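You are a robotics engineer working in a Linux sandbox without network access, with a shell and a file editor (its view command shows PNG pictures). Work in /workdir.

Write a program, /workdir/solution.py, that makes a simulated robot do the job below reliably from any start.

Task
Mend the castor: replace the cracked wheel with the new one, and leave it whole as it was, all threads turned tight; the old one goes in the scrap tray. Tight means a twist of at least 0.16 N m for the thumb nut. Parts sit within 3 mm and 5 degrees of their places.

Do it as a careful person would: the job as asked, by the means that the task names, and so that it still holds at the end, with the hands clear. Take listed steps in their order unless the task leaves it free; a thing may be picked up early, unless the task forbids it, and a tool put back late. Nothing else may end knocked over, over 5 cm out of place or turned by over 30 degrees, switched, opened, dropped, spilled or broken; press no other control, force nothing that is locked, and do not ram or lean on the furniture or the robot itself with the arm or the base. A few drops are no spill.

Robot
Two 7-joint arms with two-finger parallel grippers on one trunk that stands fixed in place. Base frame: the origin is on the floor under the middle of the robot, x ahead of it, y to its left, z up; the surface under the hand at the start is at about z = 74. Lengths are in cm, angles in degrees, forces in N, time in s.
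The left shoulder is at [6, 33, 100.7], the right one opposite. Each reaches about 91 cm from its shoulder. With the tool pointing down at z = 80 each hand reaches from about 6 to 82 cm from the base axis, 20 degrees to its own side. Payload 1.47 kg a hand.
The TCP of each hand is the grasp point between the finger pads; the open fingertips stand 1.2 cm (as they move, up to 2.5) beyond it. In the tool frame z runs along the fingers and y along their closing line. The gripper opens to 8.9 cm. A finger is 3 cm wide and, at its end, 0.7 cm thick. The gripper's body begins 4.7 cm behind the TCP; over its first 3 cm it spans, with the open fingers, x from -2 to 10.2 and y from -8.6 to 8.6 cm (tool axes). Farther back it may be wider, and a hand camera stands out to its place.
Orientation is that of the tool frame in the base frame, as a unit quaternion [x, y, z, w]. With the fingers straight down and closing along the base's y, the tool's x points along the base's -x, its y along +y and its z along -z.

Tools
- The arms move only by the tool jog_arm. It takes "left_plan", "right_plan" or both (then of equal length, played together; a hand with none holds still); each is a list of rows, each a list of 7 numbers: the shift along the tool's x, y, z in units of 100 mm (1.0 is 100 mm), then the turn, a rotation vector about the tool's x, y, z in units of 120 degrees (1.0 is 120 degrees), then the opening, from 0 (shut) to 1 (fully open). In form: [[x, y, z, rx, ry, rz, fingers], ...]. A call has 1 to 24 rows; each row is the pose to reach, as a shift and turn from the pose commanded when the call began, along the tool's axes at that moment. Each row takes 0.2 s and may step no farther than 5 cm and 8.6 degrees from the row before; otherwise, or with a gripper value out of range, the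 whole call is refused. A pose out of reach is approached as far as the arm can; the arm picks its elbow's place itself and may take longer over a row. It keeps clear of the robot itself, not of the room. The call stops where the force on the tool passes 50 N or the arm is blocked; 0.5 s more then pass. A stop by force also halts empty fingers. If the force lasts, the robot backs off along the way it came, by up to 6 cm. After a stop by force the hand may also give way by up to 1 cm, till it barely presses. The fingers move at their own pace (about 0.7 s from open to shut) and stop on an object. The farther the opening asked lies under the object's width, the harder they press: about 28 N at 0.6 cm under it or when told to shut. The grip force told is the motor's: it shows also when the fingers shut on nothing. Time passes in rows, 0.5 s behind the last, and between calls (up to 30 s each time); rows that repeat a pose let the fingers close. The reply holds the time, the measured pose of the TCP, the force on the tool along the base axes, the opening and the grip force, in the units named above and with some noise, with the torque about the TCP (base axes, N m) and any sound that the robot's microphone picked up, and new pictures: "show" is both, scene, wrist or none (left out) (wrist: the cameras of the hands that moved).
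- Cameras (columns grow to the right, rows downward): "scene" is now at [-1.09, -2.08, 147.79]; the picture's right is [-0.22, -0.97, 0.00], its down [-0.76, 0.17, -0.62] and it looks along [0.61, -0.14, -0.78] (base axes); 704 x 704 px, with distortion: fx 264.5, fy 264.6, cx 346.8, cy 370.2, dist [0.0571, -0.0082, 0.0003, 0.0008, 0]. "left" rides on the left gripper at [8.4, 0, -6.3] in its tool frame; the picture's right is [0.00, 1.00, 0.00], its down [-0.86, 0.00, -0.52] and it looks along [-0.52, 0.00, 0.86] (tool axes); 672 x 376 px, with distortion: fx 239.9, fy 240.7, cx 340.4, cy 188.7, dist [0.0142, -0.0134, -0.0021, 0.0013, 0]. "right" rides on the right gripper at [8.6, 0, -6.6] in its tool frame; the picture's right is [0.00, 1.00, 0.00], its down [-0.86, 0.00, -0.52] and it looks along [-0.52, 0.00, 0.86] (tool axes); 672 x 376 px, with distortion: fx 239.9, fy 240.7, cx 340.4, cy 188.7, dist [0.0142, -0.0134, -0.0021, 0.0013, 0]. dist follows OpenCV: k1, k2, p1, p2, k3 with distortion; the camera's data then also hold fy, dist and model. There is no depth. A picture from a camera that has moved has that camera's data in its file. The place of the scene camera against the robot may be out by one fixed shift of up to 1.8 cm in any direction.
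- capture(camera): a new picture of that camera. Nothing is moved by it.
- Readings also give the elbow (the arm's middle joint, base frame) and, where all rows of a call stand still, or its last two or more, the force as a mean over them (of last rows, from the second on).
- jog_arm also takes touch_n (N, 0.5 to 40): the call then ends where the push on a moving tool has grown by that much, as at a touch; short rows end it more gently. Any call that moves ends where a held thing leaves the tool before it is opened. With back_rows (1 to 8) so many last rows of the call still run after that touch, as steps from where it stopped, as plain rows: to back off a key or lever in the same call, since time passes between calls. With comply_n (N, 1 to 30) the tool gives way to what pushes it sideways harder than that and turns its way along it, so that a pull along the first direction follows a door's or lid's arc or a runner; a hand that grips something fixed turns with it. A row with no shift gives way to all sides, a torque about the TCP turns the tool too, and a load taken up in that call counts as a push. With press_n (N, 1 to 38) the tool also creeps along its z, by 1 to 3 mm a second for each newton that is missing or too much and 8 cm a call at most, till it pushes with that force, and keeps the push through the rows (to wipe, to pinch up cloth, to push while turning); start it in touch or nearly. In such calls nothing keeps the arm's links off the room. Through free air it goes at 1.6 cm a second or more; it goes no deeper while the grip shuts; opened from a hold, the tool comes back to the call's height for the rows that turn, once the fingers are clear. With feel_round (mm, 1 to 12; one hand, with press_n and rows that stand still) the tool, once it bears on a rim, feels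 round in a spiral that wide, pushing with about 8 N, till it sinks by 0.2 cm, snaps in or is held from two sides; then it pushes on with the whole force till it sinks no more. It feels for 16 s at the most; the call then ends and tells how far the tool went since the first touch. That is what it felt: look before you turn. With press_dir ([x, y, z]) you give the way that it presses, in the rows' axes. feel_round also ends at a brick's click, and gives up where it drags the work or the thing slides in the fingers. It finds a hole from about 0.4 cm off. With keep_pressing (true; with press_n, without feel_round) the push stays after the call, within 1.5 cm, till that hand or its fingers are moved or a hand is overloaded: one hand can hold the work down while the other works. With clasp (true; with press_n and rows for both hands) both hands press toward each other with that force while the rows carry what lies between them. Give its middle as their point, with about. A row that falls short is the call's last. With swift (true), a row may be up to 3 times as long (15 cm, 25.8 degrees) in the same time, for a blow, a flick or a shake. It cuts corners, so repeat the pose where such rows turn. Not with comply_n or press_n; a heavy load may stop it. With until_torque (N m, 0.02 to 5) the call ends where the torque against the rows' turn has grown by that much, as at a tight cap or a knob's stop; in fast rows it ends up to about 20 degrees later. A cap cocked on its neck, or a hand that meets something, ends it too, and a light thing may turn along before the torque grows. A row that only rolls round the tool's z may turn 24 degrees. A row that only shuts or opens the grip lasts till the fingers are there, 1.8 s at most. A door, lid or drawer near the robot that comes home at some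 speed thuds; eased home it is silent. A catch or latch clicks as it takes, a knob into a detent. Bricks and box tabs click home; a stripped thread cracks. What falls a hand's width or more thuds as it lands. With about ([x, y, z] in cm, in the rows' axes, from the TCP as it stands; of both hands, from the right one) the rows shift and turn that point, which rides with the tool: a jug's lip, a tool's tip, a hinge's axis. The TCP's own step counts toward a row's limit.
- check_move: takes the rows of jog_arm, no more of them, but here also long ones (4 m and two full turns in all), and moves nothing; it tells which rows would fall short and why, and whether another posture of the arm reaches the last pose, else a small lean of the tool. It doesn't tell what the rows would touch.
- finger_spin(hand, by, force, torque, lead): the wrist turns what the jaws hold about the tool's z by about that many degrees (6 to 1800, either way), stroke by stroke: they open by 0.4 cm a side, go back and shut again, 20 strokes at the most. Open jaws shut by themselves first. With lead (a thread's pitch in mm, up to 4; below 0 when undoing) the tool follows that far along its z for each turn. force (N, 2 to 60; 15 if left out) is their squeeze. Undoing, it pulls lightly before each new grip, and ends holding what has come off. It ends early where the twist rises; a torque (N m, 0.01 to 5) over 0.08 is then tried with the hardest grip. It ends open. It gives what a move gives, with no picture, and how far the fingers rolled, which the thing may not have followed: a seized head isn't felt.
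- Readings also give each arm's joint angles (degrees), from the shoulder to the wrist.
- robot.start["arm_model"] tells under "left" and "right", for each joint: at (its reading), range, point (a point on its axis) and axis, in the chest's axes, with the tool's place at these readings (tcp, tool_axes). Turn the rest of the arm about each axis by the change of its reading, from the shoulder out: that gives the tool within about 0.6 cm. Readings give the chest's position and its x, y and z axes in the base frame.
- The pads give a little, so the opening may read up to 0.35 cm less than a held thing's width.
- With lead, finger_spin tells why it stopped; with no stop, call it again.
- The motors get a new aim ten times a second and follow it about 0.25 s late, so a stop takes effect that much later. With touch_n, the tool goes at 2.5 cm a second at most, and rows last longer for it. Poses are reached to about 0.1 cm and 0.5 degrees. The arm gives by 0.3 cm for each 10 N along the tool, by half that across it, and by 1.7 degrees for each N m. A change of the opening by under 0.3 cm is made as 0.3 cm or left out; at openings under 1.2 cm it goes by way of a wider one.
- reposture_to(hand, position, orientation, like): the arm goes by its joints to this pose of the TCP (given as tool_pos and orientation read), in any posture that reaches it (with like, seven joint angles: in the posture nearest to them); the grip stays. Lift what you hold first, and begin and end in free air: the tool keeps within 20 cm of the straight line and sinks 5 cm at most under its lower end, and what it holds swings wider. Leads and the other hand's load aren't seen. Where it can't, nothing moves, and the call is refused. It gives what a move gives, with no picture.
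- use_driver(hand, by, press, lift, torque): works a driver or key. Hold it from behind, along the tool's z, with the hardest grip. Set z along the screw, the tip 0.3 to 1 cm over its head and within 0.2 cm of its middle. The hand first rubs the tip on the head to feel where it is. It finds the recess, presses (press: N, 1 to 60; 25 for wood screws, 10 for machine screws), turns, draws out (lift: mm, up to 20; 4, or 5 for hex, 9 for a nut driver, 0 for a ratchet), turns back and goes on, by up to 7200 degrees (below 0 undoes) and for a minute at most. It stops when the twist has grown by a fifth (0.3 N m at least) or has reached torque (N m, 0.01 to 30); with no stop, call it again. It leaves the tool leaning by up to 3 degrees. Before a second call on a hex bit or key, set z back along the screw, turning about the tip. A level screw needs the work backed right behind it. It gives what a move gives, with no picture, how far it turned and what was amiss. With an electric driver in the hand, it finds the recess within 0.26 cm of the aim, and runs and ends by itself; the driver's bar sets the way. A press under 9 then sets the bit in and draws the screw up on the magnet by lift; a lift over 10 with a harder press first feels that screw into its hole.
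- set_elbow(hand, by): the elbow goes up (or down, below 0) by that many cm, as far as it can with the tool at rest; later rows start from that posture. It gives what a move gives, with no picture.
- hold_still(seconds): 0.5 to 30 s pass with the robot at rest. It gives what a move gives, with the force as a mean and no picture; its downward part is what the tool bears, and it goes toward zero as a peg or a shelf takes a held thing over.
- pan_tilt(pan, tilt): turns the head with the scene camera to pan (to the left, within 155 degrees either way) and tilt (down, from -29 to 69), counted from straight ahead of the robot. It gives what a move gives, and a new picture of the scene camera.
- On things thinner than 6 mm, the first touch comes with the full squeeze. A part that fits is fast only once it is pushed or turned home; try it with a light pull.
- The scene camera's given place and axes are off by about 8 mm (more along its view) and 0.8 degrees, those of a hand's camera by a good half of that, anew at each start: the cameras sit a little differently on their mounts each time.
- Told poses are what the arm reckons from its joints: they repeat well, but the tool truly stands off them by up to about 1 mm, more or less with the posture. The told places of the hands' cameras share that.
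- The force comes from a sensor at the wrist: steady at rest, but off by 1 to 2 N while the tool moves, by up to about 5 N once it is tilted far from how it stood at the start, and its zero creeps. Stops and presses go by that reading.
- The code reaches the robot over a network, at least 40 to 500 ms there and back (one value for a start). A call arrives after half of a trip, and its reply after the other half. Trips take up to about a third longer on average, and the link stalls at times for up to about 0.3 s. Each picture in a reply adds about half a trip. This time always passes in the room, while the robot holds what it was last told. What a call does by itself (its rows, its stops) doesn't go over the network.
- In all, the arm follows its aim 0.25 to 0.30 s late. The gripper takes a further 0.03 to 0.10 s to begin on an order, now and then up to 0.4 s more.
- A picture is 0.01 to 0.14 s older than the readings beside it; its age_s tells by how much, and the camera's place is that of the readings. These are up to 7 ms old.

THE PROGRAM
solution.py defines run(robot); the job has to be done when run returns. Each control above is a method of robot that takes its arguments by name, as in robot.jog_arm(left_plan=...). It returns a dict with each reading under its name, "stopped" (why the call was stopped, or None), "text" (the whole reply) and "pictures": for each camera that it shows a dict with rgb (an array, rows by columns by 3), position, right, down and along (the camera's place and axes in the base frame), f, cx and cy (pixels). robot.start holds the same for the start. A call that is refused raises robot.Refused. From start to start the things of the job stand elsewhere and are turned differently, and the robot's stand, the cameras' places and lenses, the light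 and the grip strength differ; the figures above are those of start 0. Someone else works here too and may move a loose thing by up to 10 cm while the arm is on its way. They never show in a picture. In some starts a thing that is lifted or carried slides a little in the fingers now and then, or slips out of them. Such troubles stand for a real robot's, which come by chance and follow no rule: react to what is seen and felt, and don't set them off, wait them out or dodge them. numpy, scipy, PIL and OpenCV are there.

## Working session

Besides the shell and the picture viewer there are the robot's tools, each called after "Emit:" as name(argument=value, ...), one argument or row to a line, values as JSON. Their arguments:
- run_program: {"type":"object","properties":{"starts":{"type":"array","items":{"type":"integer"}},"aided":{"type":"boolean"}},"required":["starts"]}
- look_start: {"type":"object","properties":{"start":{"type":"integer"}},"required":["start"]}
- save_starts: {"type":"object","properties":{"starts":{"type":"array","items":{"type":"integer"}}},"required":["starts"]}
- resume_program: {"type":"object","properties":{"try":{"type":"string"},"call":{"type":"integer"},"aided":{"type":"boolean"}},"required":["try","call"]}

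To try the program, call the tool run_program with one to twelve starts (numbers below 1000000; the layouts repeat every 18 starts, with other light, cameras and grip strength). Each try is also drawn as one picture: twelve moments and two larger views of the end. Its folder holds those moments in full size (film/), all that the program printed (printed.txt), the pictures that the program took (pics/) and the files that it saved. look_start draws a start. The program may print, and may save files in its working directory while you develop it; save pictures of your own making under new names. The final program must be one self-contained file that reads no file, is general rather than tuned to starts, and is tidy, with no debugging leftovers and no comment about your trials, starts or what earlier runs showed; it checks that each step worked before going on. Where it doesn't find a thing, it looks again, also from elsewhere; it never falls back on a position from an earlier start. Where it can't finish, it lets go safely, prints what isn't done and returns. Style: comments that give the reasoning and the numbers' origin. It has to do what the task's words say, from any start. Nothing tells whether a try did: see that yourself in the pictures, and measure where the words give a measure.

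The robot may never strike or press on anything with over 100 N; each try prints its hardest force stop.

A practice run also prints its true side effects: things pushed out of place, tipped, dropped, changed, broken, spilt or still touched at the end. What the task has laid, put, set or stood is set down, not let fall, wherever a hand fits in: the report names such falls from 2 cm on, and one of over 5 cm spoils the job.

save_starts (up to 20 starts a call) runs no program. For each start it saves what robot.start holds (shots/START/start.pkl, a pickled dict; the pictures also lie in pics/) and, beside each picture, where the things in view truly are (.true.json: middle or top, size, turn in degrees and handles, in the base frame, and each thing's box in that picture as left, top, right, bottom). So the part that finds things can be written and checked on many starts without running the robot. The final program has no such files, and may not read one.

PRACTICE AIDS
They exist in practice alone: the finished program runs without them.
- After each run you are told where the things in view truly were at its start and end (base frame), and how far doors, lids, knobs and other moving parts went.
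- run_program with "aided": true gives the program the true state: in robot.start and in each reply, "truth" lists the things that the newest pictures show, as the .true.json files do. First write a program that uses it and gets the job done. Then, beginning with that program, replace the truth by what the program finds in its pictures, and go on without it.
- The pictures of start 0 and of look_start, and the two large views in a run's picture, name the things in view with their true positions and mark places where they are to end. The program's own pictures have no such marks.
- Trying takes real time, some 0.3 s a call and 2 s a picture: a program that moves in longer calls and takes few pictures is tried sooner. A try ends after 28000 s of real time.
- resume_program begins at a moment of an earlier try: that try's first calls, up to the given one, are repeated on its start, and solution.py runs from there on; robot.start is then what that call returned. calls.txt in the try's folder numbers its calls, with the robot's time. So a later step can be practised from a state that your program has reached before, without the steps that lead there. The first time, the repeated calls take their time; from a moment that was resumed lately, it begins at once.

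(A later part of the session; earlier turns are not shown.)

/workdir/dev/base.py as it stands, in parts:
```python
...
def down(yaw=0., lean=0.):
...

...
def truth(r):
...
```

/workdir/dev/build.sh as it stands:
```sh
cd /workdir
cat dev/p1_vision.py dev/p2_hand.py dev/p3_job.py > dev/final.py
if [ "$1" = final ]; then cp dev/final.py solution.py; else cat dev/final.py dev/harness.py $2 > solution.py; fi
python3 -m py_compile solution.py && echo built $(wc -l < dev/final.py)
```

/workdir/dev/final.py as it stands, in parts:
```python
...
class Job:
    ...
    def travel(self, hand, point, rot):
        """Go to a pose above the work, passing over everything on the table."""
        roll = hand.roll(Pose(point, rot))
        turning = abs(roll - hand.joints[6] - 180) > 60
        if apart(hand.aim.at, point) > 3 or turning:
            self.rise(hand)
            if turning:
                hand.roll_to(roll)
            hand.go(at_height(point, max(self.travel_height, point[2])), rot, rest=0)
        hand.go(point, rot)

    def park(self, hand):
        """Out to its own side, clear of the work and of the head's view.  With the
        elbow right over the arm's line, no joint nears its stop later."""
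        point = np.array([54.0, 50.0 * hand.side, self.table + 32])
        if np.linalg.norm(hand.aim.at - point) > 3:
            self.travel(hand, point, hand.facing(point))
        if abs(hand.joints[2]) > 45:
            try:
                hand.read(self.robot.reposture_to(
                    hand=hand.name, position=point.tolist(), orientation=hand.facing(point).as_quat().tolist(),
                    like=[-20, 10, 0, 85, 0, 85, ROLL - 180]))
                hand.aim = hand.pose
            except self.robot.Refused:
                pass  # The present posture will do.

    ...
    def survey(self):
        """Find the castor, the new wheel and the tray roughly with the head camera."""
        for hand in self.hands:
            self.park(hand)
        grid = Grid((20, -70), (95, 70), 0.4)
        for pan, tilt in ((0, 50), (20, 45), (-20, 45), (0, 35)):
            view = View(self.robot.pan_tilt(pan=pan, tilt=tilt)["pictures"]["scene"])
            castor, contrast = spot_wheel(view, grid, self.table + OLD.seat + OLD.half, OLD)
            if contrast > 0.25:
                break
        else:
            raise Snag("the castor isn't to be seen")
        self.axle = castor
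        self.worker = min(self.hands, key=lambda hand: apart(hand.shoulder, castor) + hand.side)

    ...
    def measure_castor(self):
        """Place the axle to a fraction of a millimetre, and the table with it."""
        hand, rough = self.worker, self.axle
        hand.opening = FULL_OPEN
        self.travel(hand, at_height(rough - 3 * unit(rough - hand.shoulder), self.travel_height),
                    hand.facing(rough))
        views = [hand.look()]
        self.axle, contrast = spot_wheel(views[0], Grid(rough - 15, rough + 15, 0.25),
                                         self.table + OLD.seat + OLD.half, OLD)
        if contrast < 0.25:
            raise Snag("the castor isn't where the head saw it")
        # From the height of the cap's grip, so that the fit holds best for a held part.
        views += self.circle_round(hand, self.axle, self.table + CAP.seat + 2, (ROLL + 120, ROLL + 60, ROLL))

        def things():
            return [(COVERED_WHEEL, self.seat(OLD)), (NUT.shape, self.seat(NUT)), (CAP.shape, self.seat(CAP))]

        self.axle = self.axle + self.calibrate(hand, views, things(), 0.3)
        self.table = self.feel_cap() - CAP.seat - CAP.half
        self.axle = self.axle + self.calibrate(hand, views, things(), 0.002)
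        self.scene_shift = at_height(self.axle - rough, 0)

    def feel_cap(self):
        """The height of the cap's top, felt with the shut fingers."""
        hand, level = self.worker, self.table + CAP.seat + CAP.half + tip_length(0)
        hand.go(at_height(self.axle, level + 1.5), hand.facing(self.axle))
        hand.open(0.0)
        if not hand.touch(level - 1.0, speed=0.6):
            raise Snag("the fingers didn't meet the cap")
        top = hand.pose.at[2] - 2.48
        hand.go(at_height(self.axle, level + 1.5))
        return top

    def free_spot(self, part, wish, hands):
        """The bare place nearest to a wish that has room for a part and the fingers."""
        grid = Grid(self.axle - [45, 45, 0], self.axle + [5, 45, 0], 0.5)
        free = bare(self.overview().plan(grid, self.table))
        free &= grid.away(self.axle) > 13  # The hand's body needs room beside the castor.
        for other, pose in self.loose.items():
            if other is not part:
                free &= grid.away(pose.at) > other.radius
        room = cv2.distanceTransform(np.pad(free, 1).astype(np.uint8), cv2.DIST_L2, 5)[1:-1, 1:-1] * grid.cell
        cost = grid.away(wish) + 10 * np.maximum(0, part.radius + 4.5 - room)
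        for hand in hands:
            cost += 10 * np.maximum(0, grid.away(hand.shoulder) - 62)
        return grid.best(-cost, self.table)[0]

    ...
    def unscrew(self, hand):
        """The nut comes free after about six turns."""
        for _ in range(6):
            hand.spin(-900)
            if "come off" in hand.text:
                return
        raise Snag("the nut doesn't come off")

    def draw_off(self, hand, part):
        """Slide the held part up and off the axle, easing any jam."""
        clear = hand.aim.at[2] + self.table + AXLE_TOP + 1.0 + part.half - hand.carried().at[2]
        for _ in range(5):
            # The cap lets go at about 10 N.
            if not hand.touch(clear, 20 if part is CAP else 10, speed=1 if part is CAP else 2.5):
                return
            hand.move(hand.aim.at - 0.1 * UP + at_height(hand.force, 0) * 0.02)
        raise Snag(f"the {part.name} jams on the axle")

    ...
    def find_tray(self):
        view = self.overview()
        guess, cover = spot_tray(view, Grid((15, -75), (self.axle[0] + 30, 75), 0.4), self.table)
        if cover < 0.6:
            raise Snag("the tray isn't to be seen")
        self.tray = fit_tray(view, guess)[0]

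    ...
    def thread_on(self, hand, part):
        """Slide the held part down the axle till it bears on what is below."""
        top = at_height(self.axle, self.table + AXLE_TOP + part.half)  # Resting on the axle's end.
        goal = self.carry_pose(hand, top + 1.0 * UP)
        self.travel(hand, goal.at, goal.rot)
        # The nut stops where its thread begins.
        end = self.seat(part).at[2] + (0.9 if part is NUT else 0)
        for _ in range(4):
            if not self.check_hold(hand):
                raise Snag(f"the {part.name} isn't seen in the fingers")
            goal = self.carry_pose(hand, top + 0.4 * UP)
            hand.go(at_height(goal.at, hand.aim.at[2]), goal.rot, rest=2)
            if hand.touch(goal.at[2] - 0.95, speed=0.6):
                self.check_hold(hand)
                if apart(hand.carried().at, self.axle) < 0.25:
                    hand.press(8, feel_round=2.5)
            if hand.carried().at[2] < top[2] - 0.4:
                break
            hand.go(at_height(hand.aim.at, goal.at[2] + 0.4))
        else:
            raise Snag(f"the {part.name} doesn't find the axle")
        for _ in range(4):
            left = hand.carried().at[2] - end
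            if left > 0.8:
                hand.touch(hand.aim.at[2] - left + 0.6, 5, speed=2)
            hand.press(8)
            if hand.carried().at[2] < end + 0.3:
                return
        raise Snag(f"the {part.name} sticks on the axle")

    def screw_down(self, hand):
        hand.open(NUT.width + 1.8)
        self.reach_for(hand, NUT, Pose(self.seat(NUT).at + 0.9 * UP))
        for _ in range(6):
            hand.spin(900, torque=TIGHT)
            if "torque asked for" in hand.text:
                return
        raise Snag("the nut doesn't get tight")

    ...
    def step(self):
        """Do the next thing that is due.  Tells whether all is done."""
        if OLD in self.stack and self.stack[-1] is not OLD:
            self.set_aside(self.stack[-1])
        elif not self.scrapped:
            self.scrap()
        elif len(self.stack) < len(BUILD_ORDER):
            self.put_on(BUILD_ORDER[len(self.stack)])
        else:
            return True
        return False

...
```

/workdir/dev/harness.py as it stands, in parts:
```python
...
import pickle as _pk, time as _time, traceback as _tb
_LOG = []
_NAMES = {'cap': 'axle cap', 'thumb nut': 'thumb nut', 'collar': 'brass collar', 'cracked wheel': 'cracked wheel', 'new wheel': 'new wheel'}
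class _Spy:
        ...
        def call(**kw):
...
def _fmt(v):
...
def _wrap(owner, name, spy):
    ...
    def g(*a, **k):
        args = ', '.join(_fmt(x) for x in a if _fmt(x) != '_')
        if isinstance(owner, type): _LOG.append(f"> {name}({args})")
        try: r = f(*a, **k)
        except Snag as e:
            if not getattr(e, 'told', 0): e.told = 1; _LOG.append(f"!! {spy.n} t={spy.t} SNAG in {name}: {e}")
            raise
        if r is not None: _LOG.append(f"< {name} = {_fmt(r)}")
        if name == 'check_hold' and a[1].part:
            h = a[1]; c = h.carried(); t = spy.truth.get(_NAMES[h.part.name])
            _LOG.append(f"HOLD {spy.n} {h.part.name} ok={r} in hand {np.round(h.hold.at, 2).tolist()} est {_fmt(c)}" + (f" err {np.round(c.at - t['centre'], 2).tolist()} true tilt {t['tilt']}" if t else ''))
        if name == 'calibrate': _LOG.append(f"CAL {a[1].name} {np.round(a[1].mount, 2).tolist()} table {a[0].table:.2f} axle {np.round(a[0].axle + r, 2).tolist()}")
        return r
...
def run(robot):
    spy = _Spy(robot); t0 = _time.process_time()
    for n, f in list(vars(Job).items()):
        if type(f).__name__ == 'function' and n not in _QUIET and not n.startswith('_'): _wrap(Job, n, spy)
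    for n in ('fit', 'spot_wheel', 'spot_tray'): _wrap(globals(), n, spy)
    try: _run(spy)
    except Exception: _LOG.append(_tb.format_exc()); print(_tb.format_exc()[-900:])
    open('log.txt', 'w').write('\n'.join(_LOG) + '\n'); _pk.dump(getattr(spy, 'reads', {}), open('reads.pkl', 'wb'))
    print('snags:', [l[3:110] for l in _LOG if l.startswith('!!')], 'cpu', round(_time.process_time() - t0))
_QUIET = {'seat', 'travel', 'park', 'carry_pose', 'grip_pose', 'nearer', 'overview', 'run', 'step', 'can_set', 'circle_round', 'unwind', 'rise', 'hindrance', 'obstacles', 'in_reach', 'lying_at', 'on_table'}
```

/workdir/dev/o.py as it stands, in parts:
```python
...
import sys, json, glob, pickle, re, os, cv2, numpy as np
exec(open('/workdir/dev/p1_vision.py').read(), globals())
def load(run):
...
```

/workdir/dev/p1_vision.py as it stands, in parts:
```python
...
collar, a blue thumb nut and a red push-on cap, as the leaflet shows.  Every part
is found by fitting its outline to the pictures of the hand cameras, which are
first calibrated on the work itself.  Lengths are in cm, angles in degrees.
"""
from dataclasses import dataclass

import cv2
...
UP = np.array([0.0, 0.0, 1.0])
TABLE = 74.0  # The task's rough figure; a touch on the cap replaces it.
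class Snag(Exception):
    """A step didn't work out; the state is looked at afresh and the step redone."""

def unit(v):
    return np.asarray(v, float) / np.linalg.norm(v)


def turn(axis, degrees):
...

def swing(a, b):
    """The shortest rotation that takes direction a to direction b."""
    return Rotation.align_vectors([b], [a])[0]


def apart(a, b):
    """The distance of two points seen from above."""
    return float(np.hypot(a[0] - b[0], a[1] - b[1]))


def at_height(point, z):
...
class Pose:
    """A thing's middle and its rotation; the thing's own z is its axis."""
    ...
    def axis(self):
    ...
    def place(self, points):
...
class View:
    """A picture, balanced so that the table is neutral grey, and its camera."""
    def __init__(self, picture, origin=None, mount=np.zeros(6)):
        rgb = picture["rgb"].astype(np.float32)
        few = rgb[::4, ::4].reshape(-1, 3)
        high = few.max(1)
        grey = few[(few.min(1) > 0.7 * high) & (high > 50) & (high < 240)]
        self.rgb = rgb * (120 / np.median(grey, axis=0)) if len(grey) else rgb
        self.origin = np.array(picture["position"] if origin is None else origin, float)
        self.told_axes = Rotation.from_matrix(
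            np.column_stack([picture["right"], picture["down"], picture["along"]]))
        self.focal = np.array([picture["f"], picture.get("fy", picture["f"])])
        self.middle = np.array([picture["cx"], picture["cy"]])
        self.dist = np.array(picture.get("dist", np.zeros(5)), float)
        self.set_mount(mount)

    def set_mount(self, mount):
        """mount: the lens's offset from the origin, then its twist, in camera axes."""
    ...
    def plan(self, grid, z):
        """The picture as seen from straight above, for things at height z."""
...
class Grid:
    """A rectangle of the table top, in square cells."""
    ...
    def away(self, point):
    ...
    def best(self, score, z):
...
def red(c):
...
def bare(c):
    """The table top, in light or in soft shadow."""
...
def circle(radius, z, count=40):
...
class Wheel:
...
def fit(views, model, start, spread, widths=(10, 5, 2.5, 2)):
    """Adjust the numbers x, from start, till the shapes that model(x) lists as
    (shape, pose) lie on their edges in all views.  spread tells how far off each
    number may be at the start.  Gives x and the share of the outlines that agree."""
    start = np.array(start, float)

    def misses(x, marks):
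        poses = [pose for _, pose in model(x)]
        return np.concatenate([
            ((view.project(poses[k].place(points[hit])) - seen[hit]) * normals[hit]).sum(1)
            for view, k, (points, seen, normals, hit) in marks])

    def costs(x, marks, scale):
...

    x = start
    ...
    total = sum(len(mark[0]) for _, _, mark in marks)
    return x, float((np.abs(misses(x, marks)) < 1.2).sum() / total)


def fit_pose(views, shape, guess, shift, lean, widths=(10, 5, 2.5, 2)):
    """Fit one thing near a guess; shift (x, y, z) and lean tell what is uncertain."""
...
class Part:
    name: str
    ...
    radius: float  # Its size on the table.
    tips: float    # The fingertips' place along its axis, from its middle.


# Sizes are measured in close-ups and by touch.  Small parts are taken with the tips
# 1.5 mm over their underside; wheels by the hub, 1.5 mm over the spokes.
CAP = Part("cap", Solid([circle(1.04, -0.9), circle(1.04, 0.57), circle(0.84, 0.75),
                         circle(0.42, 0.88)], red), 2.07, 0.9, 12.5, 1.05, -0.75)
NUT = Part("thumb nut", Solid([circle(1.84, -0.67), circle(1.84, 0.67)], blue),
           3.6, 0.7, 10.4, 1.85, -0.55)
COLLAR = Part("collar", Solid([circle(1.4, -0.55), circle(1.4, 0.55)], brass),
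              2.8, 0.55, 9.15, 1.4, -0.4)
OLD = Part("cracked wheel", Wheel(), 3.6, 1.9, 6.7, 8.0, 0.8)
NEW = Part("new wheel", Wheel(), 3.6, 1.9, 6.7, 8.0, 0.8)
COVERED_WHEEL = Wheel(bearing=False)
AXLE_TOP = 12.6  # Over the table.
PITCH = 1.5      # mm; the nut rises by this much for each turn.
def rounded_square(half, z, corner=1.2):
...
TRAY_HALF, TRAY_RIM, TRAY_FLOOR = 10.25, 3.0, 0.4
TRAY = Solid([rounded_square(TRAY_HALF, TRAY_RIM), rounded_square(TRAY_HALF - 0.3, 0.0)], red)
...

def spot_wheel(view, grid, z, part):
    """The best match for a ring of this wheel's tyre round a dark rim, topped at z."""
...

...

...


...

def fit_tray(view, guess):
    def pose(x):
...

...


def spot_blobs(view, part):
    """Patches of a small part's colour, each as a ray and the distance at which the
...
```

```bash
cd /workdir; cat > dev/p2_hand.py <<'E'


# -------------------------------------------------------------------------- hands

FULL_OPEN = 8.88
DOWN = Rotation.from_quat([0, 1, 0, 0])
ROLL = 90.0          # The usual turn of the hand against its arm; the wrist stops at 5 and 355.
LEANS = (-60, 30)    # Beyond these the wrist, or the camera's side, would meet the table.
REACH = 69.0         # From the shoulder, seen from above, with the fingers straight down.


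def tip_length(opening):
    """How far the fingertips stand beyond the TCP, as felt on the table."""
    return float(np.interp(opening, [2.1, 3.6, 5.0, 7.0, 8.9], [2.5, 2.45, 2.3, 1.88, 1.2]))


def between(a, b, share):
    return Pose(a.at + share * (b.at - a.at),
                a.rot * Rotation.from_rotvec(share * (a.rot.inv() * b.rot).as_rotvec()))


def hold_of(tool, pose):
    """How a part sits between the pads: its middle's x and z in tool axes, and its
    swing, which is the lean that the tool needs for the part to be upright."""
    back = tool.rot.inv()
    (x, _, z), axis = back.apply(pose.at - tool.at), back.apply(pose.axis)
    return np.array([x, z, np.degrees(np.arctan2(-axis[0], -axis[2]))])


def held_pose(tool, hold):
    return Pose(tool.place(np.array([hold[0], 0, hold[1]])), tool.rot * turn([0, 1, 0], hold[2] + 180))


class Hand:
    """One arm with its gripper and camera, moved to poses in the base frame."""

    def __init__(self, robot, name):
        start = robot.start
        self.robot, self.name = robot, name
        self.side = 1 if name == "left" else -1
        self.shoulder = np.add(start["chest position"], start["arm_model"][name]["point"][0])
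        self.part = self.hold = None  # What it holds, and how.
        self.read(start)
        self.aim, self.opening = self.pose, self.width
        view = View(self.pictures[name])
        self.mount = np.append(view.told_axes.inv().apply(view.at - self.pose.at), np.zeros(3))

    def read(self, reply):
        self.pose = Pose(np.array(reply[self.name + "_tool_pos"], float),
                         Rotation.from_quat(reply[self.name + "_orientation"]))
        self.force = np.array(reply[self.name + "_contact_force"], float)
        self.width = reply[self.name + "_gripper_width"]
        self.joints = reply[self.name + "_joint angles"]
        self.text, self.pictures = reply["text"], reply.get("pictures")

    def look(self):
        """A picture at rest.  The camera is placed from the TCP, as its told place has
        an offset of its own."""
        self.jog([self.aim], show="wrist")
        return View(self.pictures[self.name], self.pose.at, self.mount)

    @property
    def carried(self):
        return held_pose(self.pose, self.hold)

    @property
    def has_lost(self):
        return self.part is not None and self.width < self.part.width - 0.6

    def bearing(self, point):
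        return heading(point - self.shoulder)

    def facing(self, point, roll=ROLL, lean=0.0):
        """Fingers down at this point, turned by roll against the arm (at 0 the camera is
        on the shoulder's side), and leaning so as to lower the camera's side."""
        return turn(UP, self.bearing(point) + self.side * roll) * turn([0, -1, 0], lean) * DOWN

    def roll(self, pose):
        return self.side * (heading(pose.rot.apply([0, 1, 0])) - 90 - self.bearing(pose.at)) % 360

    def reaches(self, pose):
        """From arm_model: the wrist's middle is 24.7 behind the TCP and 7.6 nearer
        the shoulder.  The arm counts as stretched when it is 64.3 from the shoulder."""
        arm = pose.at - 24.7 * pose.axis - self.shoulder
        outward = unit(arm - (arm @ pose.axis) * pose.axis)
        return np.linalg.norm(arm - 7.6 * outward) < 64.0

    def jog(self, poses, **how):
        """Run through these poses in one call.  Tells whether it was stopped."""
        first, last, back = self.aim, poses[-1], self.aim.rot.inv()
        rows = [[*back.apply(pose.at - first.at) / 10, *(back * pose.rot).as_rotvec(degrees=True) / 120,
                 min(1.0, self.opening / FULL_OPEN)] for pose in poses]
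        reply = self.robot.jog_arm(**{self.name + "_plan": np.array(rows).tolist()}, **how)
        self.read(reply)
        # Rows count from the commanded pose, which no reading tells, so it is tracked here.
        way = last.at - first.at
        if "on the row's line" in self.text and way @ way > 1e-6:
            self.aim = between(first, last, (self.pose.at - first.at) @ way / (way @ way))
        elif reply["stopped"] or "out of reach" in self.text:
            self.aim = self.pose
        elif np.linalg.norm(self.force) < 3:
            # Unloaded, the tool hunts by 0.5 mm round its aim: trust each reading a little.
            self.aim = between(last, self.pose, 0.3 if np.linalg.norm(last.at - self.pose.at) < 0.3 else 1)
        else:
            self.aim = last
        if self.has_lost:
            raise Snag(f"the {self.part.name} has left the fingers")
        return bool(reply["stopped"])

    def follow(self, poses, **how):
        return any(self.jog(piece, **how) for piece in np.array_split(poses, -(-len(poses) // 20)))

    def move(self, point, rot=None, speed=20.0, rest=1, **how):
        """Go straight to a pose at speed cm/s.  Tells whether the move was stopped."""
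        first, goal = self.aim, Pose(np.array(point, float), self.aim.rot if rot is None else rot)
        angle = np.degrees((first.rot.inv() * goal.rot).magnitude())
        count = int(np.ceil(max(np.linalg.norm(goal.at - first.at) / (0.2 * speed), angle / 8, 1)))
        return self.follow([between(first, goal, k / count) for k in range(1, count + 1)] + [goal] * rest, **how)

    def go(self, point, rot=None, **how):
        """A move through free air, which has to arrive."""
        if self.move(point, rot, **how) or np.linalg.norm(self.pose.at - point) > 1.0:
            raise Snag(f"the {self.name} hand didn't get to {np.round(point)}")

    def roll_to(self, roll):
        """Turn on the spot, by the way that doesn't cross the wrist's stop."""
        wound = self.joints[6] + 180
        angle = roll - wound - ((self.roll(self.aim) - wound + 180) % 360 - 180)
        steps = np.linspace(0, self.side * angle, int(abs(angle) / 8) + 2)[1:]
        self.follow([Pose(self.aim.at, turn(UP, step) * self.aim.rot) for step in steps])

    def touch(self, shift, newtons=3.0, speed=1.0):
        """Move by shift, ending at a touch; tells whether there was one.  A stop comes
        0.25 s late, which at 1 cm/s adds 6 N."""
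        return self.move(self.aim.at + shift, speed=speed, touch_n=newtons)

    def press(self, newtons, **how):
        """Push straight down with this force for a second, then take the push off.
        It leaves the commanded pose 0.4 cm deeper for each 10 N."""
        rot = self.aim.rot
        self.jog([self.aim] * 5, press_n=newtons, press_dir=rot.inv().apply(-UP).tolist(), **how)
        self.aim = Pose(self.pose.at - self.force * [0.02, 0.02, 0.04], rot)
        self.move(self.pose.at)

    def open(self, opening):
        self.part, self.opening = None, opening
        self.jog([self.aim] * 2)

    def grip(self, part, pose):
        """Shut the fingers on a part; its width tells whether it is there."""
        self.opening = 0.0
        self.jog([self.aim] * 3)
        if abs(self.width - part.width) > 0.35:
            raise Snag(f"the fingers shut to {self.width} cm, not on the {part.name}")
        self.part, self.hold = part, hold_of(self.pose, pose)

    def spin(self, degrees, **how):
        self.read(self.robot.finger_spin(hand=self.name, by=degrees, force=20,
                                         lead=PITCH if degrees > 0 else -PITCH, **how))
        self.aim, self.opening = self.pose, self.width

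    def check_hold(self, fresh=False):
        """See how the part sits in the fingers, and tell whether it shows there.  One
        camera judges its depth to 2 mm only, so the known depth is kept unless the
        part has slid or swung.  Right after the grip (fresh) only x is in doubt."""
        view, part = self.look(), self.part

        def refit(spread):
            return fit([view], lambda x: [(part.shape, held_pose(self.pose, x))], self.hold, spread,
                       (16, 8, 4, 2))

        hold, share = refit([0.5, 1e-4, 1e-3 if fresh else 3])
        slide, _, swing = np.abs(hold - self.hold)
        if not fresh and (share < 0.5 or slide > 0.04 or np.radians(swing) * part.radius > 0.1):
            hold, share = refit([0.5, 0.5, 5])
        elif not fresh:
            hold[2] = self.hold[2]
        if share > 0.45:
            self.hold = hold
        return share > 0.45
E
cat > dev/p3_job.py <<'E'


# ------------------------------------------------------------------------ the job

WHEELS = (OLD, NEW)
BUILD_ORDER = (NEW, COLLAR, NUT, CAP)
TIGHT = 0.25       # N m; half as much again as asked, for the wrist sensor's noise.
NUT_TRAVEL = 0.9   # From where its thread begins to where it is tight: six turns.
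HOVER = 15.5       # Over the table, the TCP's height at which open fingers clear the cap by 1 cm,
TRAVEL = 18.8      # and that at which a held wheel clears the axle by as much.


class Job:
    def __init__(self, robot):
        self.robot = robot
        self.hands = [Hand(robot, "left"), Hand(robot, "right")]
        self.table = TABLE
        self.head_view, self.head_shift = None, np.zeros(3)
        self.axle = self.worker = self.tray = None
        self.place = {}      # The last known pose of each part that no hand holds.
        self.unsure = set()  # Parts that may have left that place.
        self.fast = set()    # Parts that are screwed or pushed home again.

    # ---- what is known

    def level(self, point, height):
        return at_height(point, self.table + height)

    def seat(self, part):
        return Pose(self.level(self.axle, part.seat))

    def on_axle(self, pose):
        return apart(pose.at, self.axle) < 0.6 and pose.at[2] > self.table + 4

    @property
    def stack(self):
        """The parts on the axle, from the bottom up."""
        return sorted((part for part, pose in self.place.items() if self.on_axle(pose)),
                      key=lambda part: self.place[part].at[2])

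    def gap_under(self, part):
        return self.place[part].at[2] - self.seat(part).at[2]

    @property
    def in_order(self):
        """Whether the axle holds the beginning of the mended stack, each part well down."""
        stack = self.stack
        return (tuple(stack) == BUILD_ORDER[:len(stack)]
                and all(self.gap_under(part) < 0.5 + NUT_TRAVEL * (part is NUT) for part in stack))

    @property
    def scrapped(self):
        """Flat on the tray's floor the wheel has 1.7 cm of play to each side."""
        pose = self.place.get(OLD)
        return bool(pose and self.tray and apart(pose.at, self.tray.at) < 3 and pose.tilt < 5
                    and pose.at[2] < self.table + TRAY_FLOOR + OLD.half + 0.6)

    def nearer(self, point):
        return min(self.hands, key=lambda hand: apart(hand.shoulder, point))

    def hand_for(self, point, wished):
        return wished if apart(wished.shoulder, point) < REACH - 3 else self.nearer(point)

    # ---- getting about

    def rise(self, hand):
        if hand.aim.at[2] < self.table + TRAVEL - 0.3:
            hand.go(self.level(hand.aim.at, TRAVEL), rest=0)

    def travel(self, hand, goal):
        """Go to a pose above the work, passing over everything on the table."""
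        far_turn = abs(hand.roll(goal) - hand.joints[6] - 180) > 100
        if apart(hand.aim.at, goal.at) > 4 or far_turn:
            self.rise(hand)
            if far_turn:
                hand.roll_to(hand.roll(goal))
            if goal.at[2] < self.table + TRAVEL:
                hand.go(self.level(goal.at, TRAVEL), goal.rot, rest=0)
        hand.go(goal.at, goal.rot)

    def park(self, hand):
        """Out to its own side, clear of the work and of the head's view."""
        point = self.level([54, 50 * hand.side], 32)
        if np.linalg.norm(hand.aim.at - point) > 3:
            self.rise(hand)
            hand.opening = FULL_OPEN
            self.travel(hand, Pose(point, hand.facing(point)))
        if abs(hand.joints[2]) > 45:
            # With the elbow right over the arm's line, no joint nears its stop later.
            with suppress(self.robot.Refused):
                hand.read(self.robot.reposture_to(
                    hand=hand.name, position=point.tolist(), orientation=hand.facing(point).as_quat().tolist(),
                    like=[-20, 10, 0, 90, 0, 80, ROLL - 180]))
                hand.aim = hand.pose

    def make_room(self, hand=None):
        """Park the empty hands, except this one."""
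        for other in self.hands:
            if other is not hand and not other.part:
                self.park(other)

    def hover(self, hand, point, roll):
        """A picture from above a point, or from as near as the reach and the leaflet allow."""
        self.make_room(hand)
        if hand.opening < FULL_OPEN:
            self.rise(hand)
            hand.open(FULL_OPEN)
        out = at_height([min(point[0], self.axle[0] + 8), point[1]], 0) - at_height(hand.shoulder, 0)
        point = self.level(hand.shoulder + unit(out) * np.clip(np.linalg.norm(out), 28, REACH), HOVER)
        self.travel(hand, Pose(point, hand.facing(point, roll)))
        return hand.look()

    # ---- measuring the castor

    def overview(self, pan=0, tilt=50):
        self.make_room()
        picture = self.robot.pan_tilt(pan=pan, tilt=tilt)["pictures"]["scene"]
        self.head_view = View(picture, np.add(picture["position"], self.head_shift))

    def spot_castor(self, view, grid):
        at, contrast = spot_wheel(view, grid, self.table + OLD.seat + OLD.half, OLD)
        return at if contrast > RING_CONTRAST else None

    def calibrate(self, hand, views, spread):
        """Find the camera's true mount, and how far off the castor's place is, from views
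        at several rolls: the mount's error turns with the hand, the castor doesn't."""
        things = [(COVERED_WHEEL, self.seat(OLD)), (NUT.shape, self.seat(NUT)), (CAP.shape, self.seat(CAP))]

        def model(x):
            for view in views:
                view.set_mount(x[:6])
            return [(shape, Pose(pose.at + x[6:])) for shape, pose in things]

        x, share = fit(views, model, [*hand.mount, 0, 0, 0], [0.6, 0.6, 1, 0.6, 0.6, 0.6, *spread],
                       (20, 10, 5, 2.5, 2))
        if share < 0.5:
            raise Snag(f"the {hand.name} camera's views of the castor don't agree")
        hand.mount = x[:6]
        return x[6:]

    def feel_cap(self):
        """The height of the cap's top, felt with the shut fingers."""
        hand = self.worker
        above = self.level(self.axle, CAP.seat + CAP.half + tip_length(0) + 1.5)
        self.travel(hand, Pose(above, hand.facing(above)))
        hand.open(0.0)
        if not hand.touch(-2.5 * UP, speed=0.6):
            raise Snag("the fingers didn't meet the cap")
        return hand.pose.at[2] - tip_length(0)

    def measure_castor(self):
        """Place the axle to a fraction of a millimetre, and the table with it."""
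        for pan, tilt in ((0, 50), (20, 45), (-20, 45), (0, 35)):
            self.overview(pan, tilt)
            self.axle = rough = self.spot_castor(self.head_view, Grid((20, -70), (95, 70), 0.4))
            if rough is not None:
                break
        else:
            raise Snag("the castor isn't to be seen")
        # Where both reach it alike, the left hand works: the new wheel lies on its side.
        self.worker, helper = sorted(self.hands, key=lambda hand: apart(hand.shoulder, rough) - hand.side / 2)
        views = [self.hover(self.worker, rough - [3, 0, 0], ROLL)]
        self.axle = self.spot_castor(views[0], Grid(rough - 15, rough + 15, 0.25))
        if self.axle is None:
            raise Snag("the castor isn't where the head saw it")
        views += [self.hover(self.worker, self.axle, roll) for roll in (170, 110, 50)]
        self.axle = self.axle + self.calibrate(self.worker, views, (1, 1, 0.3))
        self.table = self.feel_cap() - CAP.seat - CAP.half
        self.axle = self.axle + self.calibrate(self.worker, views, (1, 1, 1e-4))
        self.calibrate(helper, [self.hover(helper, self.axle, roll) for roll in (40, 80, 120)], (0.02, 0.02, 1e-4))
        self.head_shift = at_height(self.axle - rough, 0)
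        self.place = {part: self.seat(part) for part in (OLD, COLLAR, NUT, CAP)}

    # ---- finding loose things

    def plausible(self, point):
        """Over the table's free part, short of the leaflet with its drawings of the parts."""
        return (-44 < point[0] - self.axle[0] < 16 and abs(point[1] - self.axle[1]) < 70
                and -1 < point[2] - self.table < 16)

    def spot(self, view, part, near, within):
        """Rough places of a part in one view, the nearest first."""
        if part in WHEELS:
            grid = Grid(near - within, near + within, 0.25 + within / 400)
            at, contrast = max((spot_wheel(view, grid, self.table + top, part) for top in (3.8, 5.4, 7.0, 8.6)),
                               key=lambda pair: pair[1])
            places = [at] if contrast > RING_CONTRAST else []
        else:
            places = []
            for ray, distance in spot_blobs(view, part):
                low, high = (self.table + np.array([part.half, 13]) - view.at[2]) / min(ray[2], -0.1)
                if 0.6 * high < distance < 1.7 * low:
                    places.append(view.at + ray * (low if distance > 0.8 * low else max(distance, high)))
        return sorted((at for at in places if self.plausible(at) and apart(at, near) < within),
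                      key=lambda at: apart(at, near))

    def measure(self, views, part, near):
        """A part's pose from two views, or None."""
        if part in WHEELS:
            starts = [Pose(at) for at in self.spot(views[-1], part, near, 14)]
        else:
            starts = [Pose(at, rot) for at in cross_blobs(views, part) if self.plausible(at)
                      for rot in part.lies]
        fits = [fit_pose(views, part.shape, start, (1, 1, 1), 10) for start in starts]
        pose, share = max(fits, key=lambda pair: pair[1], default=(None, 0))
        if share < 0.45:
            return None
        if pose.tilt > 90 and part is not CAP:  # The others are the same either way up.
            pose = Pose(pose.at, pose.rot * DOWN)
        if pose.tilt < 8 and self.on_axle(pose):
            return Pose(at_height(self.axle, pose.at[2]))
        if pose.tilt < 8 and abs(pose.at[2] - self.table - part.half) < 0.25:
            return fit_pose(views, part.shape, Pose(self.level(pose.at, part.half)), (1, 1, 1e-4), 1e-3)[0]
        return pose

    def locate(self, hand, part, guess):
        """Look for a part round a guess, from up to three sides."""
        for roll in (ROLL - 55, ROLL + 35, ROLL + 125):
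            view = self.hover(hand, guess, roll)
            for at in self.spot(view, part, guess, 22)[:1]:
                first = view if apart(at, guess) < 4 else self.hover(hand, at, roll)
                pose = self.measure([first, self.hover(hand, at, roll + 55)], part, at)
                if pose:
                    return pose
        return None

    def guesses(self, part):
        """Where it last was; where the head sees it; then the table, bit by bit."""
        if part in self.place:
            yield self.place[part].at
        self.overview()
        yield from self.spot(self.head_view, part, self.axle, 70)[:3]
        for step in ((0, 0), (-22, 0), (0, 24), (0, -24), (-24, 32), (-24, -32)):
            yield self.axle + [*step, 0]

    def find(self, part, wished):
        """Measure where a part is, with the wished hand if that reaches it.  Gives the
        hand that was used, whose errors then cancel in the grip."""
        for guess in self.guesses(part):
            hand = self.hand_for(guess, wished)
            pose = self.locate(hand, part, guess)
            if pose:
                self.place[part] = pose
                self.unsure.discard(part)
                return hand
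        raise Lost(f"the {part.name} is nowhere to be seen")

    def spot_tray(self):
        grid = Grid((15, -75), (self.axle[0] + 30, 75), 0.4)
        for pan in (-25, 25, 0):
            guess, cover = spot_tray(self.head_view, grid, self.table)
            if cover > 0.3:  # With the wheel in it, half of it is still red.
                return fit_tray([self.head_view], guess, (6, 3, 2))[0]
            self.overview(pan)
        raise Snag("the tray isn't to be seen")

    def find_tray(self):
        """Measure the tray with an empty hand: a held wheel fills the camera's view."""
        at = self.spot_tray().at
        hand = self.nearer(at)
        views = [self.hover(hand, at, roll) for roll in (ROLL - 55, ROLL)]
        guess, _ = spot_tray(views[-1], Grid(at - 30, at + 30, 0.4), self.table)
        tray, share = fit_tray(views, guess, (24, 12, 6, 3))
        if share < 0.2 or apart(tray.at, at) > 3:
            raise Snag("the tray isn't where the head saw it")
        self.tray = tray

    def free_spot(self, part, wish, hands):
        """The bare place nearest to a wish that has room for a part and the fingers."""
        grid = Grid(self.axle - [45, 45, 0], self.axle + [5, 45, 0], 0.5)
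        free = bare(self.head_view.plan(grid, self.table))
        free &= grid.away(self.axle) > (10 if part in WHEELS else 13)  # Room for the hand's body.
        for other, pose in self.place.items():
            free &= grid.away(pose.at) > other.radius
        room = cv2.distanceTransform(np.pad(free, 1).astype(np.uint8), cv2.DIST_L2, 5)[1:-1, 1:-1] * grid.cell
        cost = grid.away(wish) + 10 * np.maximum(0, part.radius + 4.5 - room)
        for hand in hands:
            cost += 10 * np.maximum(0, np.abs(grid.away(hand.shoulder) - 48) - 14)
        return grid.best(-cost, self.table)[0]

    # ---- handling parts

    def obstacles(self, part):
        """Points on all that the hand has to keep clear of when it takes this part."""
        points = [self.level(self.axle, height) + circle(0.5, 0, 4) for height in range(5, 13)]
        if self.tray:
            corners = self.tray.place(rounded_square(TRAY_HALF - 0.3, TRAY_RIM))
            points += [corners + share * (np.roll(corners, 1, 0) - corners) for share in np.arange(0, 1, 0.1)]
        points += [pose.place(circle(other.radius, other.half * end))
                   for other, pose in self.place.items() if other is not part for end in (0, 1)]
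        return np.vstack(points)

    def grip_pose(self, hand, part, pose, roll, lean):
        """The tool's pose with the lower corner of the fingertips just clear of what the
        part stands on, and the part well inside the pads, which are 2.6 cm wide."""
        rot = hand.facing(pose.at, roll, lean)
        normal, tips = (pose.axis, part.tips) if pose.tilt < 45 else (UP, CAP.tips)
        nx, _, nz = rot.inv().apply(normal)
        x = np.clip((lean + np.clip(hold_of(Pose(pose.at, rot), pose)[2], *LEANS)) / 90, -0.7, 0.7)
        z = tip_length(part.width) + (0.5 - 1.3 * abs(nx) - x * nx) / min(nz, -0.3)
        return Pose(pose.at + normal * (tips + 0.5) - rot.apply([x, 0, z]), rot)

    def plan_grip(self, hand, part, goal=None):
        """The plainest grip that the arm reaches, that keeps clear of the neighbours, and
        with which the part can be brought upright to the goal."""
        pose, obstacles = self.place[part], self.obstacles(part)
        if self.on_axle(pose):
            obstacles = obstacles[:0]
        if 8 < pose.tilt < 165:  # The pads have to close square to its axis.
            square = hand.side * (heading(pose.axis) - hand.bearing(pose.at))
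            rolls = [square % 360, (square + 180) % 360]
        else:
            rolls = range(30, 331, 15)

        def judge(roll, lean):
            tool = self.grip_pose(hand, part, pose, roll, lean)
            hold = hold_of(tool, pose)
            x, y, z = tool.rot.inv().apply(obstacles - tool.at).T
            fingers = np.min([2 - abs(x), part.width / 2 + 3.4 - abs(y), 3 - z], axis=0)
            body = np.min([7.1 - abs(x - 4.1), 9.6 - abs(y), -3.7 - z], axis=0)
            clash = max(np.max(fingers, initial=0), np.max(body, initial=0))
            fails = (not 25 < roll < 335) + (not hand.reaches(Pose(self.level(tool.at, TRAVEL), tool.rot)))
            short = goal is not None and not self.can_carry(hand, hold, goal)
            unrighted = abs(hold[2] - np.clip(hold[2], *LEANS))
            return (1000 * fails + 200 * clash + 100 * short + 2 * unrighted + abs(hold[2]) + abs(lean) / 2
                    + abs(roll - ROLL) / 20), tool

        cost, tool = min((judge(roll, lean) for roll in rolls for lean in range(LEANS[0], LEANS[1] + 1, 5)),
                         key=lambda pair: pair[0])
        if cost > 1000:
            raise Snag(f"the {part.name} is out of reach")
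        return tool

    def reach_for(self, hand, part, tool):
        """Bring the half-open fingers round a part, feeling their way.  Gives the way
        back out: along the tool, but straight up from the axle."""
        self.make_room(hand)
        way = UP if self.on_axle(self.place[part]) else -tool.axis
        height = min((self.table + HOVER + 1.5 - tool.at[2]) / way[2], 14)
        self.rise(hand)
        hand.opening = part.width + 1.8
        self.travel(hand, Pose(tool.at + way * height, tool.rot))
        if not hand.touch(tool.at + 2.5 * way - hand.aim.at, 4, speed=2.5):
            hand.touch(tool.at - hand.aim.at, speed=1.5)
        if np.linalg.norm(hand.pose.at - tool.at) > 0.45:
            raise Snag(f"the fingers met something on their way to the {part.name}")
        return way * height

    def pick(self, hand, part, goal=None):
        pose = self.place[part]
        self.unsure.add(part)
        self.fast.discard(part)
        way_out = self.reach_for(hand, part, self.plan_grip(hand, part, goal))
        if part is NUT and self.on_axle(pose):
            pose = self.unscrew(hand)
        hand.grip(part, pose)
        del self.place[part]
        self.unsure.discard(part)
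        if self.on_axle(pose):
            self.draw_off(hand)
        else:
            hand.check_hold(fresh=True)
            hand.go(hand.aim.at + unit(way_out), speed=5, rest=0)
            hand.go(hand.aim.at + way_out - unit(way_out), speed=10, rest=0)

    @staticmethod
    def carry_pose(hand, hold, point):
        """The tool's pose that has a part so held upright, or as nearly as can be, with its
        middle at point.  A tool that leans back does so toward the shoulder."""
        lean = np.clip(hold[2], *LEANS)
        rot = hand.facing(point, 180 if lean < -8 else ROLL, lean)
        return Pose(point - rot.apply([hold[0], 0, hold[1]]), rot)

    def can_carry(self, hand, hold, point):
        tool = self.carry_pose(hand, hold, point)
        return hand.reaches(Pose(self.level(tool.at, TRAVEL), tool.rot))

    def carry(self, hand, point):
        """Bring the held part high over a point, and see how it sits by now."""
        tool = self.carry_pose(hand, hand.hold, point)
        self.travel(hand, Pose(self.level(tool.at, TRAVEL), tool.rot))
        return hand.check_hold()

    def let_go(self, hand):
        part = hand.part
        self.place[part] = hand.carried
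        hand.open(part.width + 1.8)
        hand.go(hand.aim.at + 2 * UP, speed=5, rest=0)
        self.rise(hand)

    def put_down(self, hand, spot):
        """Lower the held part onto the surface at spot, and let go once it bears."""
        part = hand.part
        self.carry(hand, spot)
        tool = self.carry_pose(hand, hand.hold, spot + part.half * UP)
        hand.go(at_height(tool.at, hand.aim.at[2]), tool.rot, rest=0)
        # A leaning finger's corner may touch first, with the part some millimetres up.
        slack = 0.6 + np.sin(np.radians(180 - tool.tilt))
        if not hand.touch((tool.at[2] + slack + 0.4 - hand.aim.at[2]) * UP, 4, speed=2.5):
            hand.touch(-(slack + 1.4) * UP)
        if hand.pose.at[2] > tool.at[2] + slack:
            raise Snag(f"something is in the way of the {part.name}")
        if hand.carried.tilt > 5:
            self.unsure.add(part)
        self.let_go(hand)

    def put_away(self, hand):
        """Wheels go where both hands reach them; small parts beside that place."""
        part = hand.part
        if part in WHEELS:
            spot = self.free_spot(part, [self.axle[0] - 22, 0], self.hands)
        else:
            spot = self.free_spot(part, self.axle + [-17, 12 * self.worker.side, 0], [hand, self.worker])
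        self.put_down(hand, spot)

    def fetch(self, part, hand, goal):
        """Get a part into this hand, held so that it can go to the goal.  Tells whether
        it is; otherwise it has been laid where, and as, that hand can take it."""
        taker = self.worker
        if part not in self.stack:
            taker = self.find(part, hand)
            if part in self.stack or taker is not self.hand_for(self.place[part].at, hand):
                return False
        self.pick(taker, part, goal if taker is hand else None)
        if taker is hand and self.can_carry(hand, hand.hold, goal):
            return True
        self.put_away(taker)
        return False

    # ---- stripping the axle

    def unscrew(self, hand):
        """Turn the nut off, at two turns or so to a call; gives its pose."""
        hold = hold_of(hand.pose, self.place[NUT])
        for _ in range(7):
            hand.spin(-900)
            if "come off" in hand.text:
                return held_pose(hand.pose, hold)
        raise Snag("the nut doesn't come off")

    def draw_off(self, hand):
        """Slide the held part up and off the axle, easing any jam."""
        part = hand.part
        for _ in range(5):
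            rest = self.table + AXLE_TOP + 1.0 + part.half - hand.carried.at[2]
            # The cap lets go at about 10 N.
            if not hand.touch(rest * UP, 20 if part is CAP else 10, speed=1 if part is CAP else 2.5):
                return
            hand.move(hand.aim.at - 0.1 * UP + at_height(hand.force, 0) * 0.02)
        raise Snag(f"the {part.name} jams on the axle")

    def scrap(self):
        """The cracked wheel goes into the tray, by way of the table if that takes both hands."""
        hand = self.nearer(self.spot_tray().at)
        if hand is self.worker or OLD not in self.stack:
            self.find_tray()
            goal = self.level(self.tray.at, TRAY_FLOOR)
        else:
            goal = None
        if not self.scrapped and self.fetch(OLD, hand, goal):
            self.put_down(hand, goal)
            self.unsure.add(OLD)
            self.find(OLD, hand)

    # ---- building up

    def thread_on(self, hand):
        """Slide the held part down the axle till it bears on what is below."""
        part = hand.part
        top = self.level(self.axle, AXLE_TOP + part.half)  # Resting on the axle's end.
        seen = self.carry(hand, top)
        for _ in range(4):
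            if not seen or abs(hand.hold[2]) > 12 or abs(hand.hold[0]) > 1:
                raise Snag(f"the {part.name} sits badly in the fingers")
            tool = self.carry_pose(hand, hand.hold, top + 0.6 * UP)
            hand.go(tool.at, tool.rot, speed=10, rest=2)
            hand.check_hold()
            tool = self.carry_pose(hand, hand.hold, top + 0.4 * UP)
            hand.go(tool.at, tool.rot)
            if hand.touch(-0.95 * UP, speed=0.6):
                # Feeling round finds the hole from 3 mm; farther off it would tip the part.
                if hand.check_hold() and apart(hand.carried.at, self.axle) < 0.25:
                    hand.press(8, feel_round=2.5)
            if hand.check_hold() and hand.carried.at[2] < top[2] - 0.35:
                break
            hand.go(at_height(hand.aim.at, tool.at[2] + 0.6), speed=5)
            seen = hand.check_hold()
        else:
            raise Snag(f"the {part.name} doesn't find the axle")
        end = self.seat(part).at[2] + NUT_TRAVEL * (part is NUT)
        for _ in range(4):
            left = hand.carried.at[2] - end
            if left > 0.8:
                hand.touch((0.6 - left) * UP, 5, speed=2)
            hand.press(8)
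            if hand.carried.at[2] < end + 0.3:
                return
        raise Snag(f"the {part.name} sticks on the axle")

    def screw_down(self, hand):
        self.reach_for(hand, NUT, self.plan_grip(hand, NUT))
        self.unsure.add(NUT)
        for _ in range(7):
            hand.spin(900, torque=TIGHT)
            if "torque asked for" in hand.text:
                self.find(NUT, hand)
                if NUT in self.stack and self.gap_under(NUT) < 0.3:
                    return
                break
        raise Snag("the nut isn't tight down on the collar")

    def snap_on(self, hand):
        """Push the cap home with the shut fingers.  Short of its catch it stands 1 mm
        or more above the height that it had at first."""
        home = self.table + CAP.seat + CAP.half
        self.unsure.add(CAP)
        self.feel_cap()
        for newtons in (22, 34):
            hand.press(newtons)
            if abs(self.feel_cap() - home) < 0.06:
                self.unsure.discard(CAP)
                return
        raise Snag("the cap doesn't snap home")

    def fasten(self):
        for part in self.stack:
            if part in (NUT, CAP) and part not in self.fast:
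                (self.screw_down if part is NUT else self.snap_on)(self.worker)
                self.fast.add(part)

    def put_on(self, part):
        hand = self.worker
        if self.fetch(part, hand, self.axle):
            self.thread_on(hand)
            self.unsure.add(part)
            self.let_go(hand)
            self.find(part, hand)

    # ---- the course of the job

    def still_scrapped(self):
        """A last look with the head, in case someone has shifted the tray or the wheel."""
        tray = self.spot_tray()
        if any(apart(at, tray.at) < 4 for at in self.spot(self.head_view, OLD, tray.at, 14)):
            return True
        self.find_tray()
        self.find(OLD, self.nearer(tray.at))
        return self.scrapped

    def step(self):
        """Do the next thing that is due.  Tells whether all is done."""
        if not self.place:
            self.measure_castor()
        self.overview()
        holders = [hand for hand in self.hands if hand.part]
        if holders:
            self.put_away(holders[0])
            return False
        for part in list(self.unsure):
            self.find(part, self.worker)
        if not self.in_order and self.stack[-1] is not OLD:
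            self.pick(self.worker, self.stack[-1])
            self.put_away(self.worker)
        elif not self.scrapped:
            self.scrap()
        elif len(self.stack) < len(BUILD_ORDER):
            self.fasten()
            self.put_on(BUILD_ORDER[len(self.stack)])
            if self.in_order:
                self.fasten()
        else:
            self.fasten()
            return self.still_scrapped()
        return False

    def back_off(self):
        """After a snag: leave go of a part that is on the axle, and lift the hands clear."""
        for hand in self.hands:
            part = hand.part
            if part:
                pose = hand.carried
                if hand.has_lost or (self.on_axle(pose) and pose.at[2] - part.half < self.table + AXLE_TOP - 0.4):
                    self.place[part], hand.part = pose, None
                    self.unsure.add(part)
            if not hand.part:
                hand.open(min(hand.width + 1.8, FULL_OPEN))
            if hand.aim.at[2] < self.table + TRAVEL - 0.3:
                hand.touch(self.level(hand.aim.at, TRAVEL) - hand.aim.at, 15, speed=2.5)

    def undone(self):
        stack = self.stack if self.in_order else []
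        return (["the cracked wheel isn't in the tray"] * (not self.scrapped)
                + [f"the {part.name} isn't fitted" for part in BUILD_ORDER
                   if part not in stack or (part in (NUT, CAP) and part not in self.fast)])

    def run(self):
        troubles = (Snag, self.robot.Refused)
        why = "too many steps"
        for _ in range(40):  # Without a snag the job takes ten.
            try:
                if self.step():
                    self.make_room()
                    print("Done: the castor is mended and the cracked wheel is in the tray.")
                    return
            except Lost as lost:
                why = lost
                break
            except troubles as snag:
                why = snag
                with suppress(*troubles):
                    self.back_off()
        for hand in self.hands:
            with suppress(*troubles):
                if hand.part:
                    self.put_away(hand)
                self.park(hand)
        print(f"Not done ({why}):", "; ".join(self.undone()))


def run(robot):
    Job(robot).run()
E
python3 - <<'E'
s=open('/workdir/dev/p1_vision.py').read()
s=s.replace("from dataclasses import dataclass\n","from contextlib import suppress\nfrom dataclasses import dataclass\nfrom itertools import product\n")
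s=s.replace('''def unit(v):''','''class Lost(Exception):
    """A part can't be found anywhere, so the job can't be finished."""


def unit(v):''')
a=s.index("def swing(a, b):"); b=s.index("def apart(")
s=s[:a]+'''def heading(v):
    return np.degrees(np.arctan2(v[1], v[0]))


'''+s[b:]
s=s.replace('''    return x, float((np.abs(misses(x, marks)) < 1.2).sum() / total)''','''    return x, float(np.exp(-0.5 * misses(x, marks) ** 2).sum() / total)''')
s=s.replace("Gives x and the share of the outlines that agree.","Gives x and the share of the outlines that agree\n    to about a pixel.")
s=s.replace('''    tips: float    # The fingertips' place along its axis, from its middle.
''','''    tips: float    # The fingertips' place along its axis, from its middle.

    @property
    def lies(self):
        """The ways in which a small part may come to rest."""
        sides = [turn(UP, yaw) * turn([0, 1, 0], 90) for yaw in range(0, 360 if self is CAP else 180, 45)]
        return [Rotation.identity(), *sides] + [turn([0, 1, 0], 180)] * (self is CAP)
''')
s=s.replace('''def spot_wheel(view, grid, z, part):''','''RING_CONTRAST = 0.3  # The right wheel scores 0.5 or more, anything else under 0.25.


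def spot_wheel(view, grid, z, part):''')
a=s.index("def fit_tray("); b=s.index("def spot_blobs(")
s=s[:a]+'''def fit_tray(views, guess, widths):
    def pose(x):
        return Pose(guess.at + [x[0], x[1], 0], turn(UP, x[2]) * guess.rot)

    x, share = fit(views, lambda x: [(TRAY, pose(x))], np.zeros(3), [3, 3, 10], widths)
    return pose(x), share


'''+s[b:]
s+='''

def cross_blobs(views, part):
    """The points where such rays of two views meet, at about the right distance."""
    a, b = views
    points = []
    for (ray_a, size_a), (ray_b, size_b) in product(spot_blobs(a, part), spot_blobs(b, part)):
        ranges = np.linalg.lstsq(np.column_stack([ray_a, -ray_b]), b.at - a.at, rcond=None)[0]
        ends = np.array([a.at + ranges[0] * ray_a, b.at + ranges[1] * ray_b])
        if np.linalg.norm(ends[0] - ends[1]) < 0.8 and all(abs(ranges / [size_a, size_b] - 1) < 0.45):
            points.append(ends.mean(0))
    return points
'''
open('/workdir/dev/p1_vision.py','w').write(s)
s=open('/workdir/dev/harness.py').read()
a=s.index("        if name == 'check_hold'"); b=s.index("        if name == 'calibrate'")
s=s[:a]+'''        if name == 'check_hold' and a[0].part:
            h = a[0]; c = h.carried; t = spy.truth.get(_NAMES[h.part.name])
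            _LOG.append(f"HOLD {spy.n} {h.part.name} ok={r} {'fresh' if k else ''} hold {np.round(h.hold, 2).tolist()} est {_fmt(c)}" + (f" err {np.round(c.at - t['centre'], 2).tolist()} true tilt {t['tilt']}" if t else ''))
        if name == 'measure':
            t = spy.truth.get(_NAMES[a[2].name])
            _LOG.append(f"SEEN {spy.n} {a[2].name} {_fmt(r)} share {_BEST[0]:.2f}" + (f" err {np.round(r.at - t['centre'], 2).tolist()}" if t and r else '') + (f" true {t['centre']} tilt {t['tilt']}" if t else ''))
'''+s[b:]
s=s.replace("    for n in ('fit', 'spot_wheel', 'spot_tray'): _wrap(globals(), n, spy)","""    _wrap(Hand, 'check_hold', spy)
    for n in ('spot_tray', 'fit_tray'): _wrap(globals(), n, spy)
    def _fit(*a, _f=fit, **k):
        r = _f(*a, **k); _BEST[0] = max(_BEST[0], r[1]) if len(a[2]) == 5 else r[1]
        if len(a[2]) != 5: _LOG.append(f"< fit {_fmt(r)}")
        return r
    globals()['fit'] = _fit""")
s=s.replace("        if isinstance(owner, type): _LOG.append(f\"> {name}({args})\")","        if name == 'measure': _BEST[0] = 0\n        if isinstance(owner, type) and name not in ('check_hold', 'measure', 'spot'): _LOG.append(f\"> {name}({args})\")")
s=s.replace("if r is not None: _LOG","if r is not None and name not in ('check_hold', 'measure'): _LOG")
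s=s.replace("_LOG = []","_LOG = []; _BEST = [0]")
s=s.replace("        except Snag as e:","        except (Snag, Lost, spy.Refused) as e:")
s=s[:s.index("_QUIET")+0] if False else s
a=s.rindex("_QUIET = ")
s=s[:a]+"_QUIET = {'seat', 'travel', 'park', 'carry_pose', 'grip_pose', 'nearer', 'overview', 'run', 'level', 'rise', 'obstacles', 'on_axle', 'gap_under', 'hand_for', 'make_room', 'plausible', 'guesses', 'can_carry', 'hover', 'carry'}\n"
open('/workdir/dev/harness.py','w').write(s)
E
sh dev/build.sh; python3 -m pyflakes dev/final.py 2>&1 | head
```

```text
built 1196
python3.13: No module named pyflakes
```

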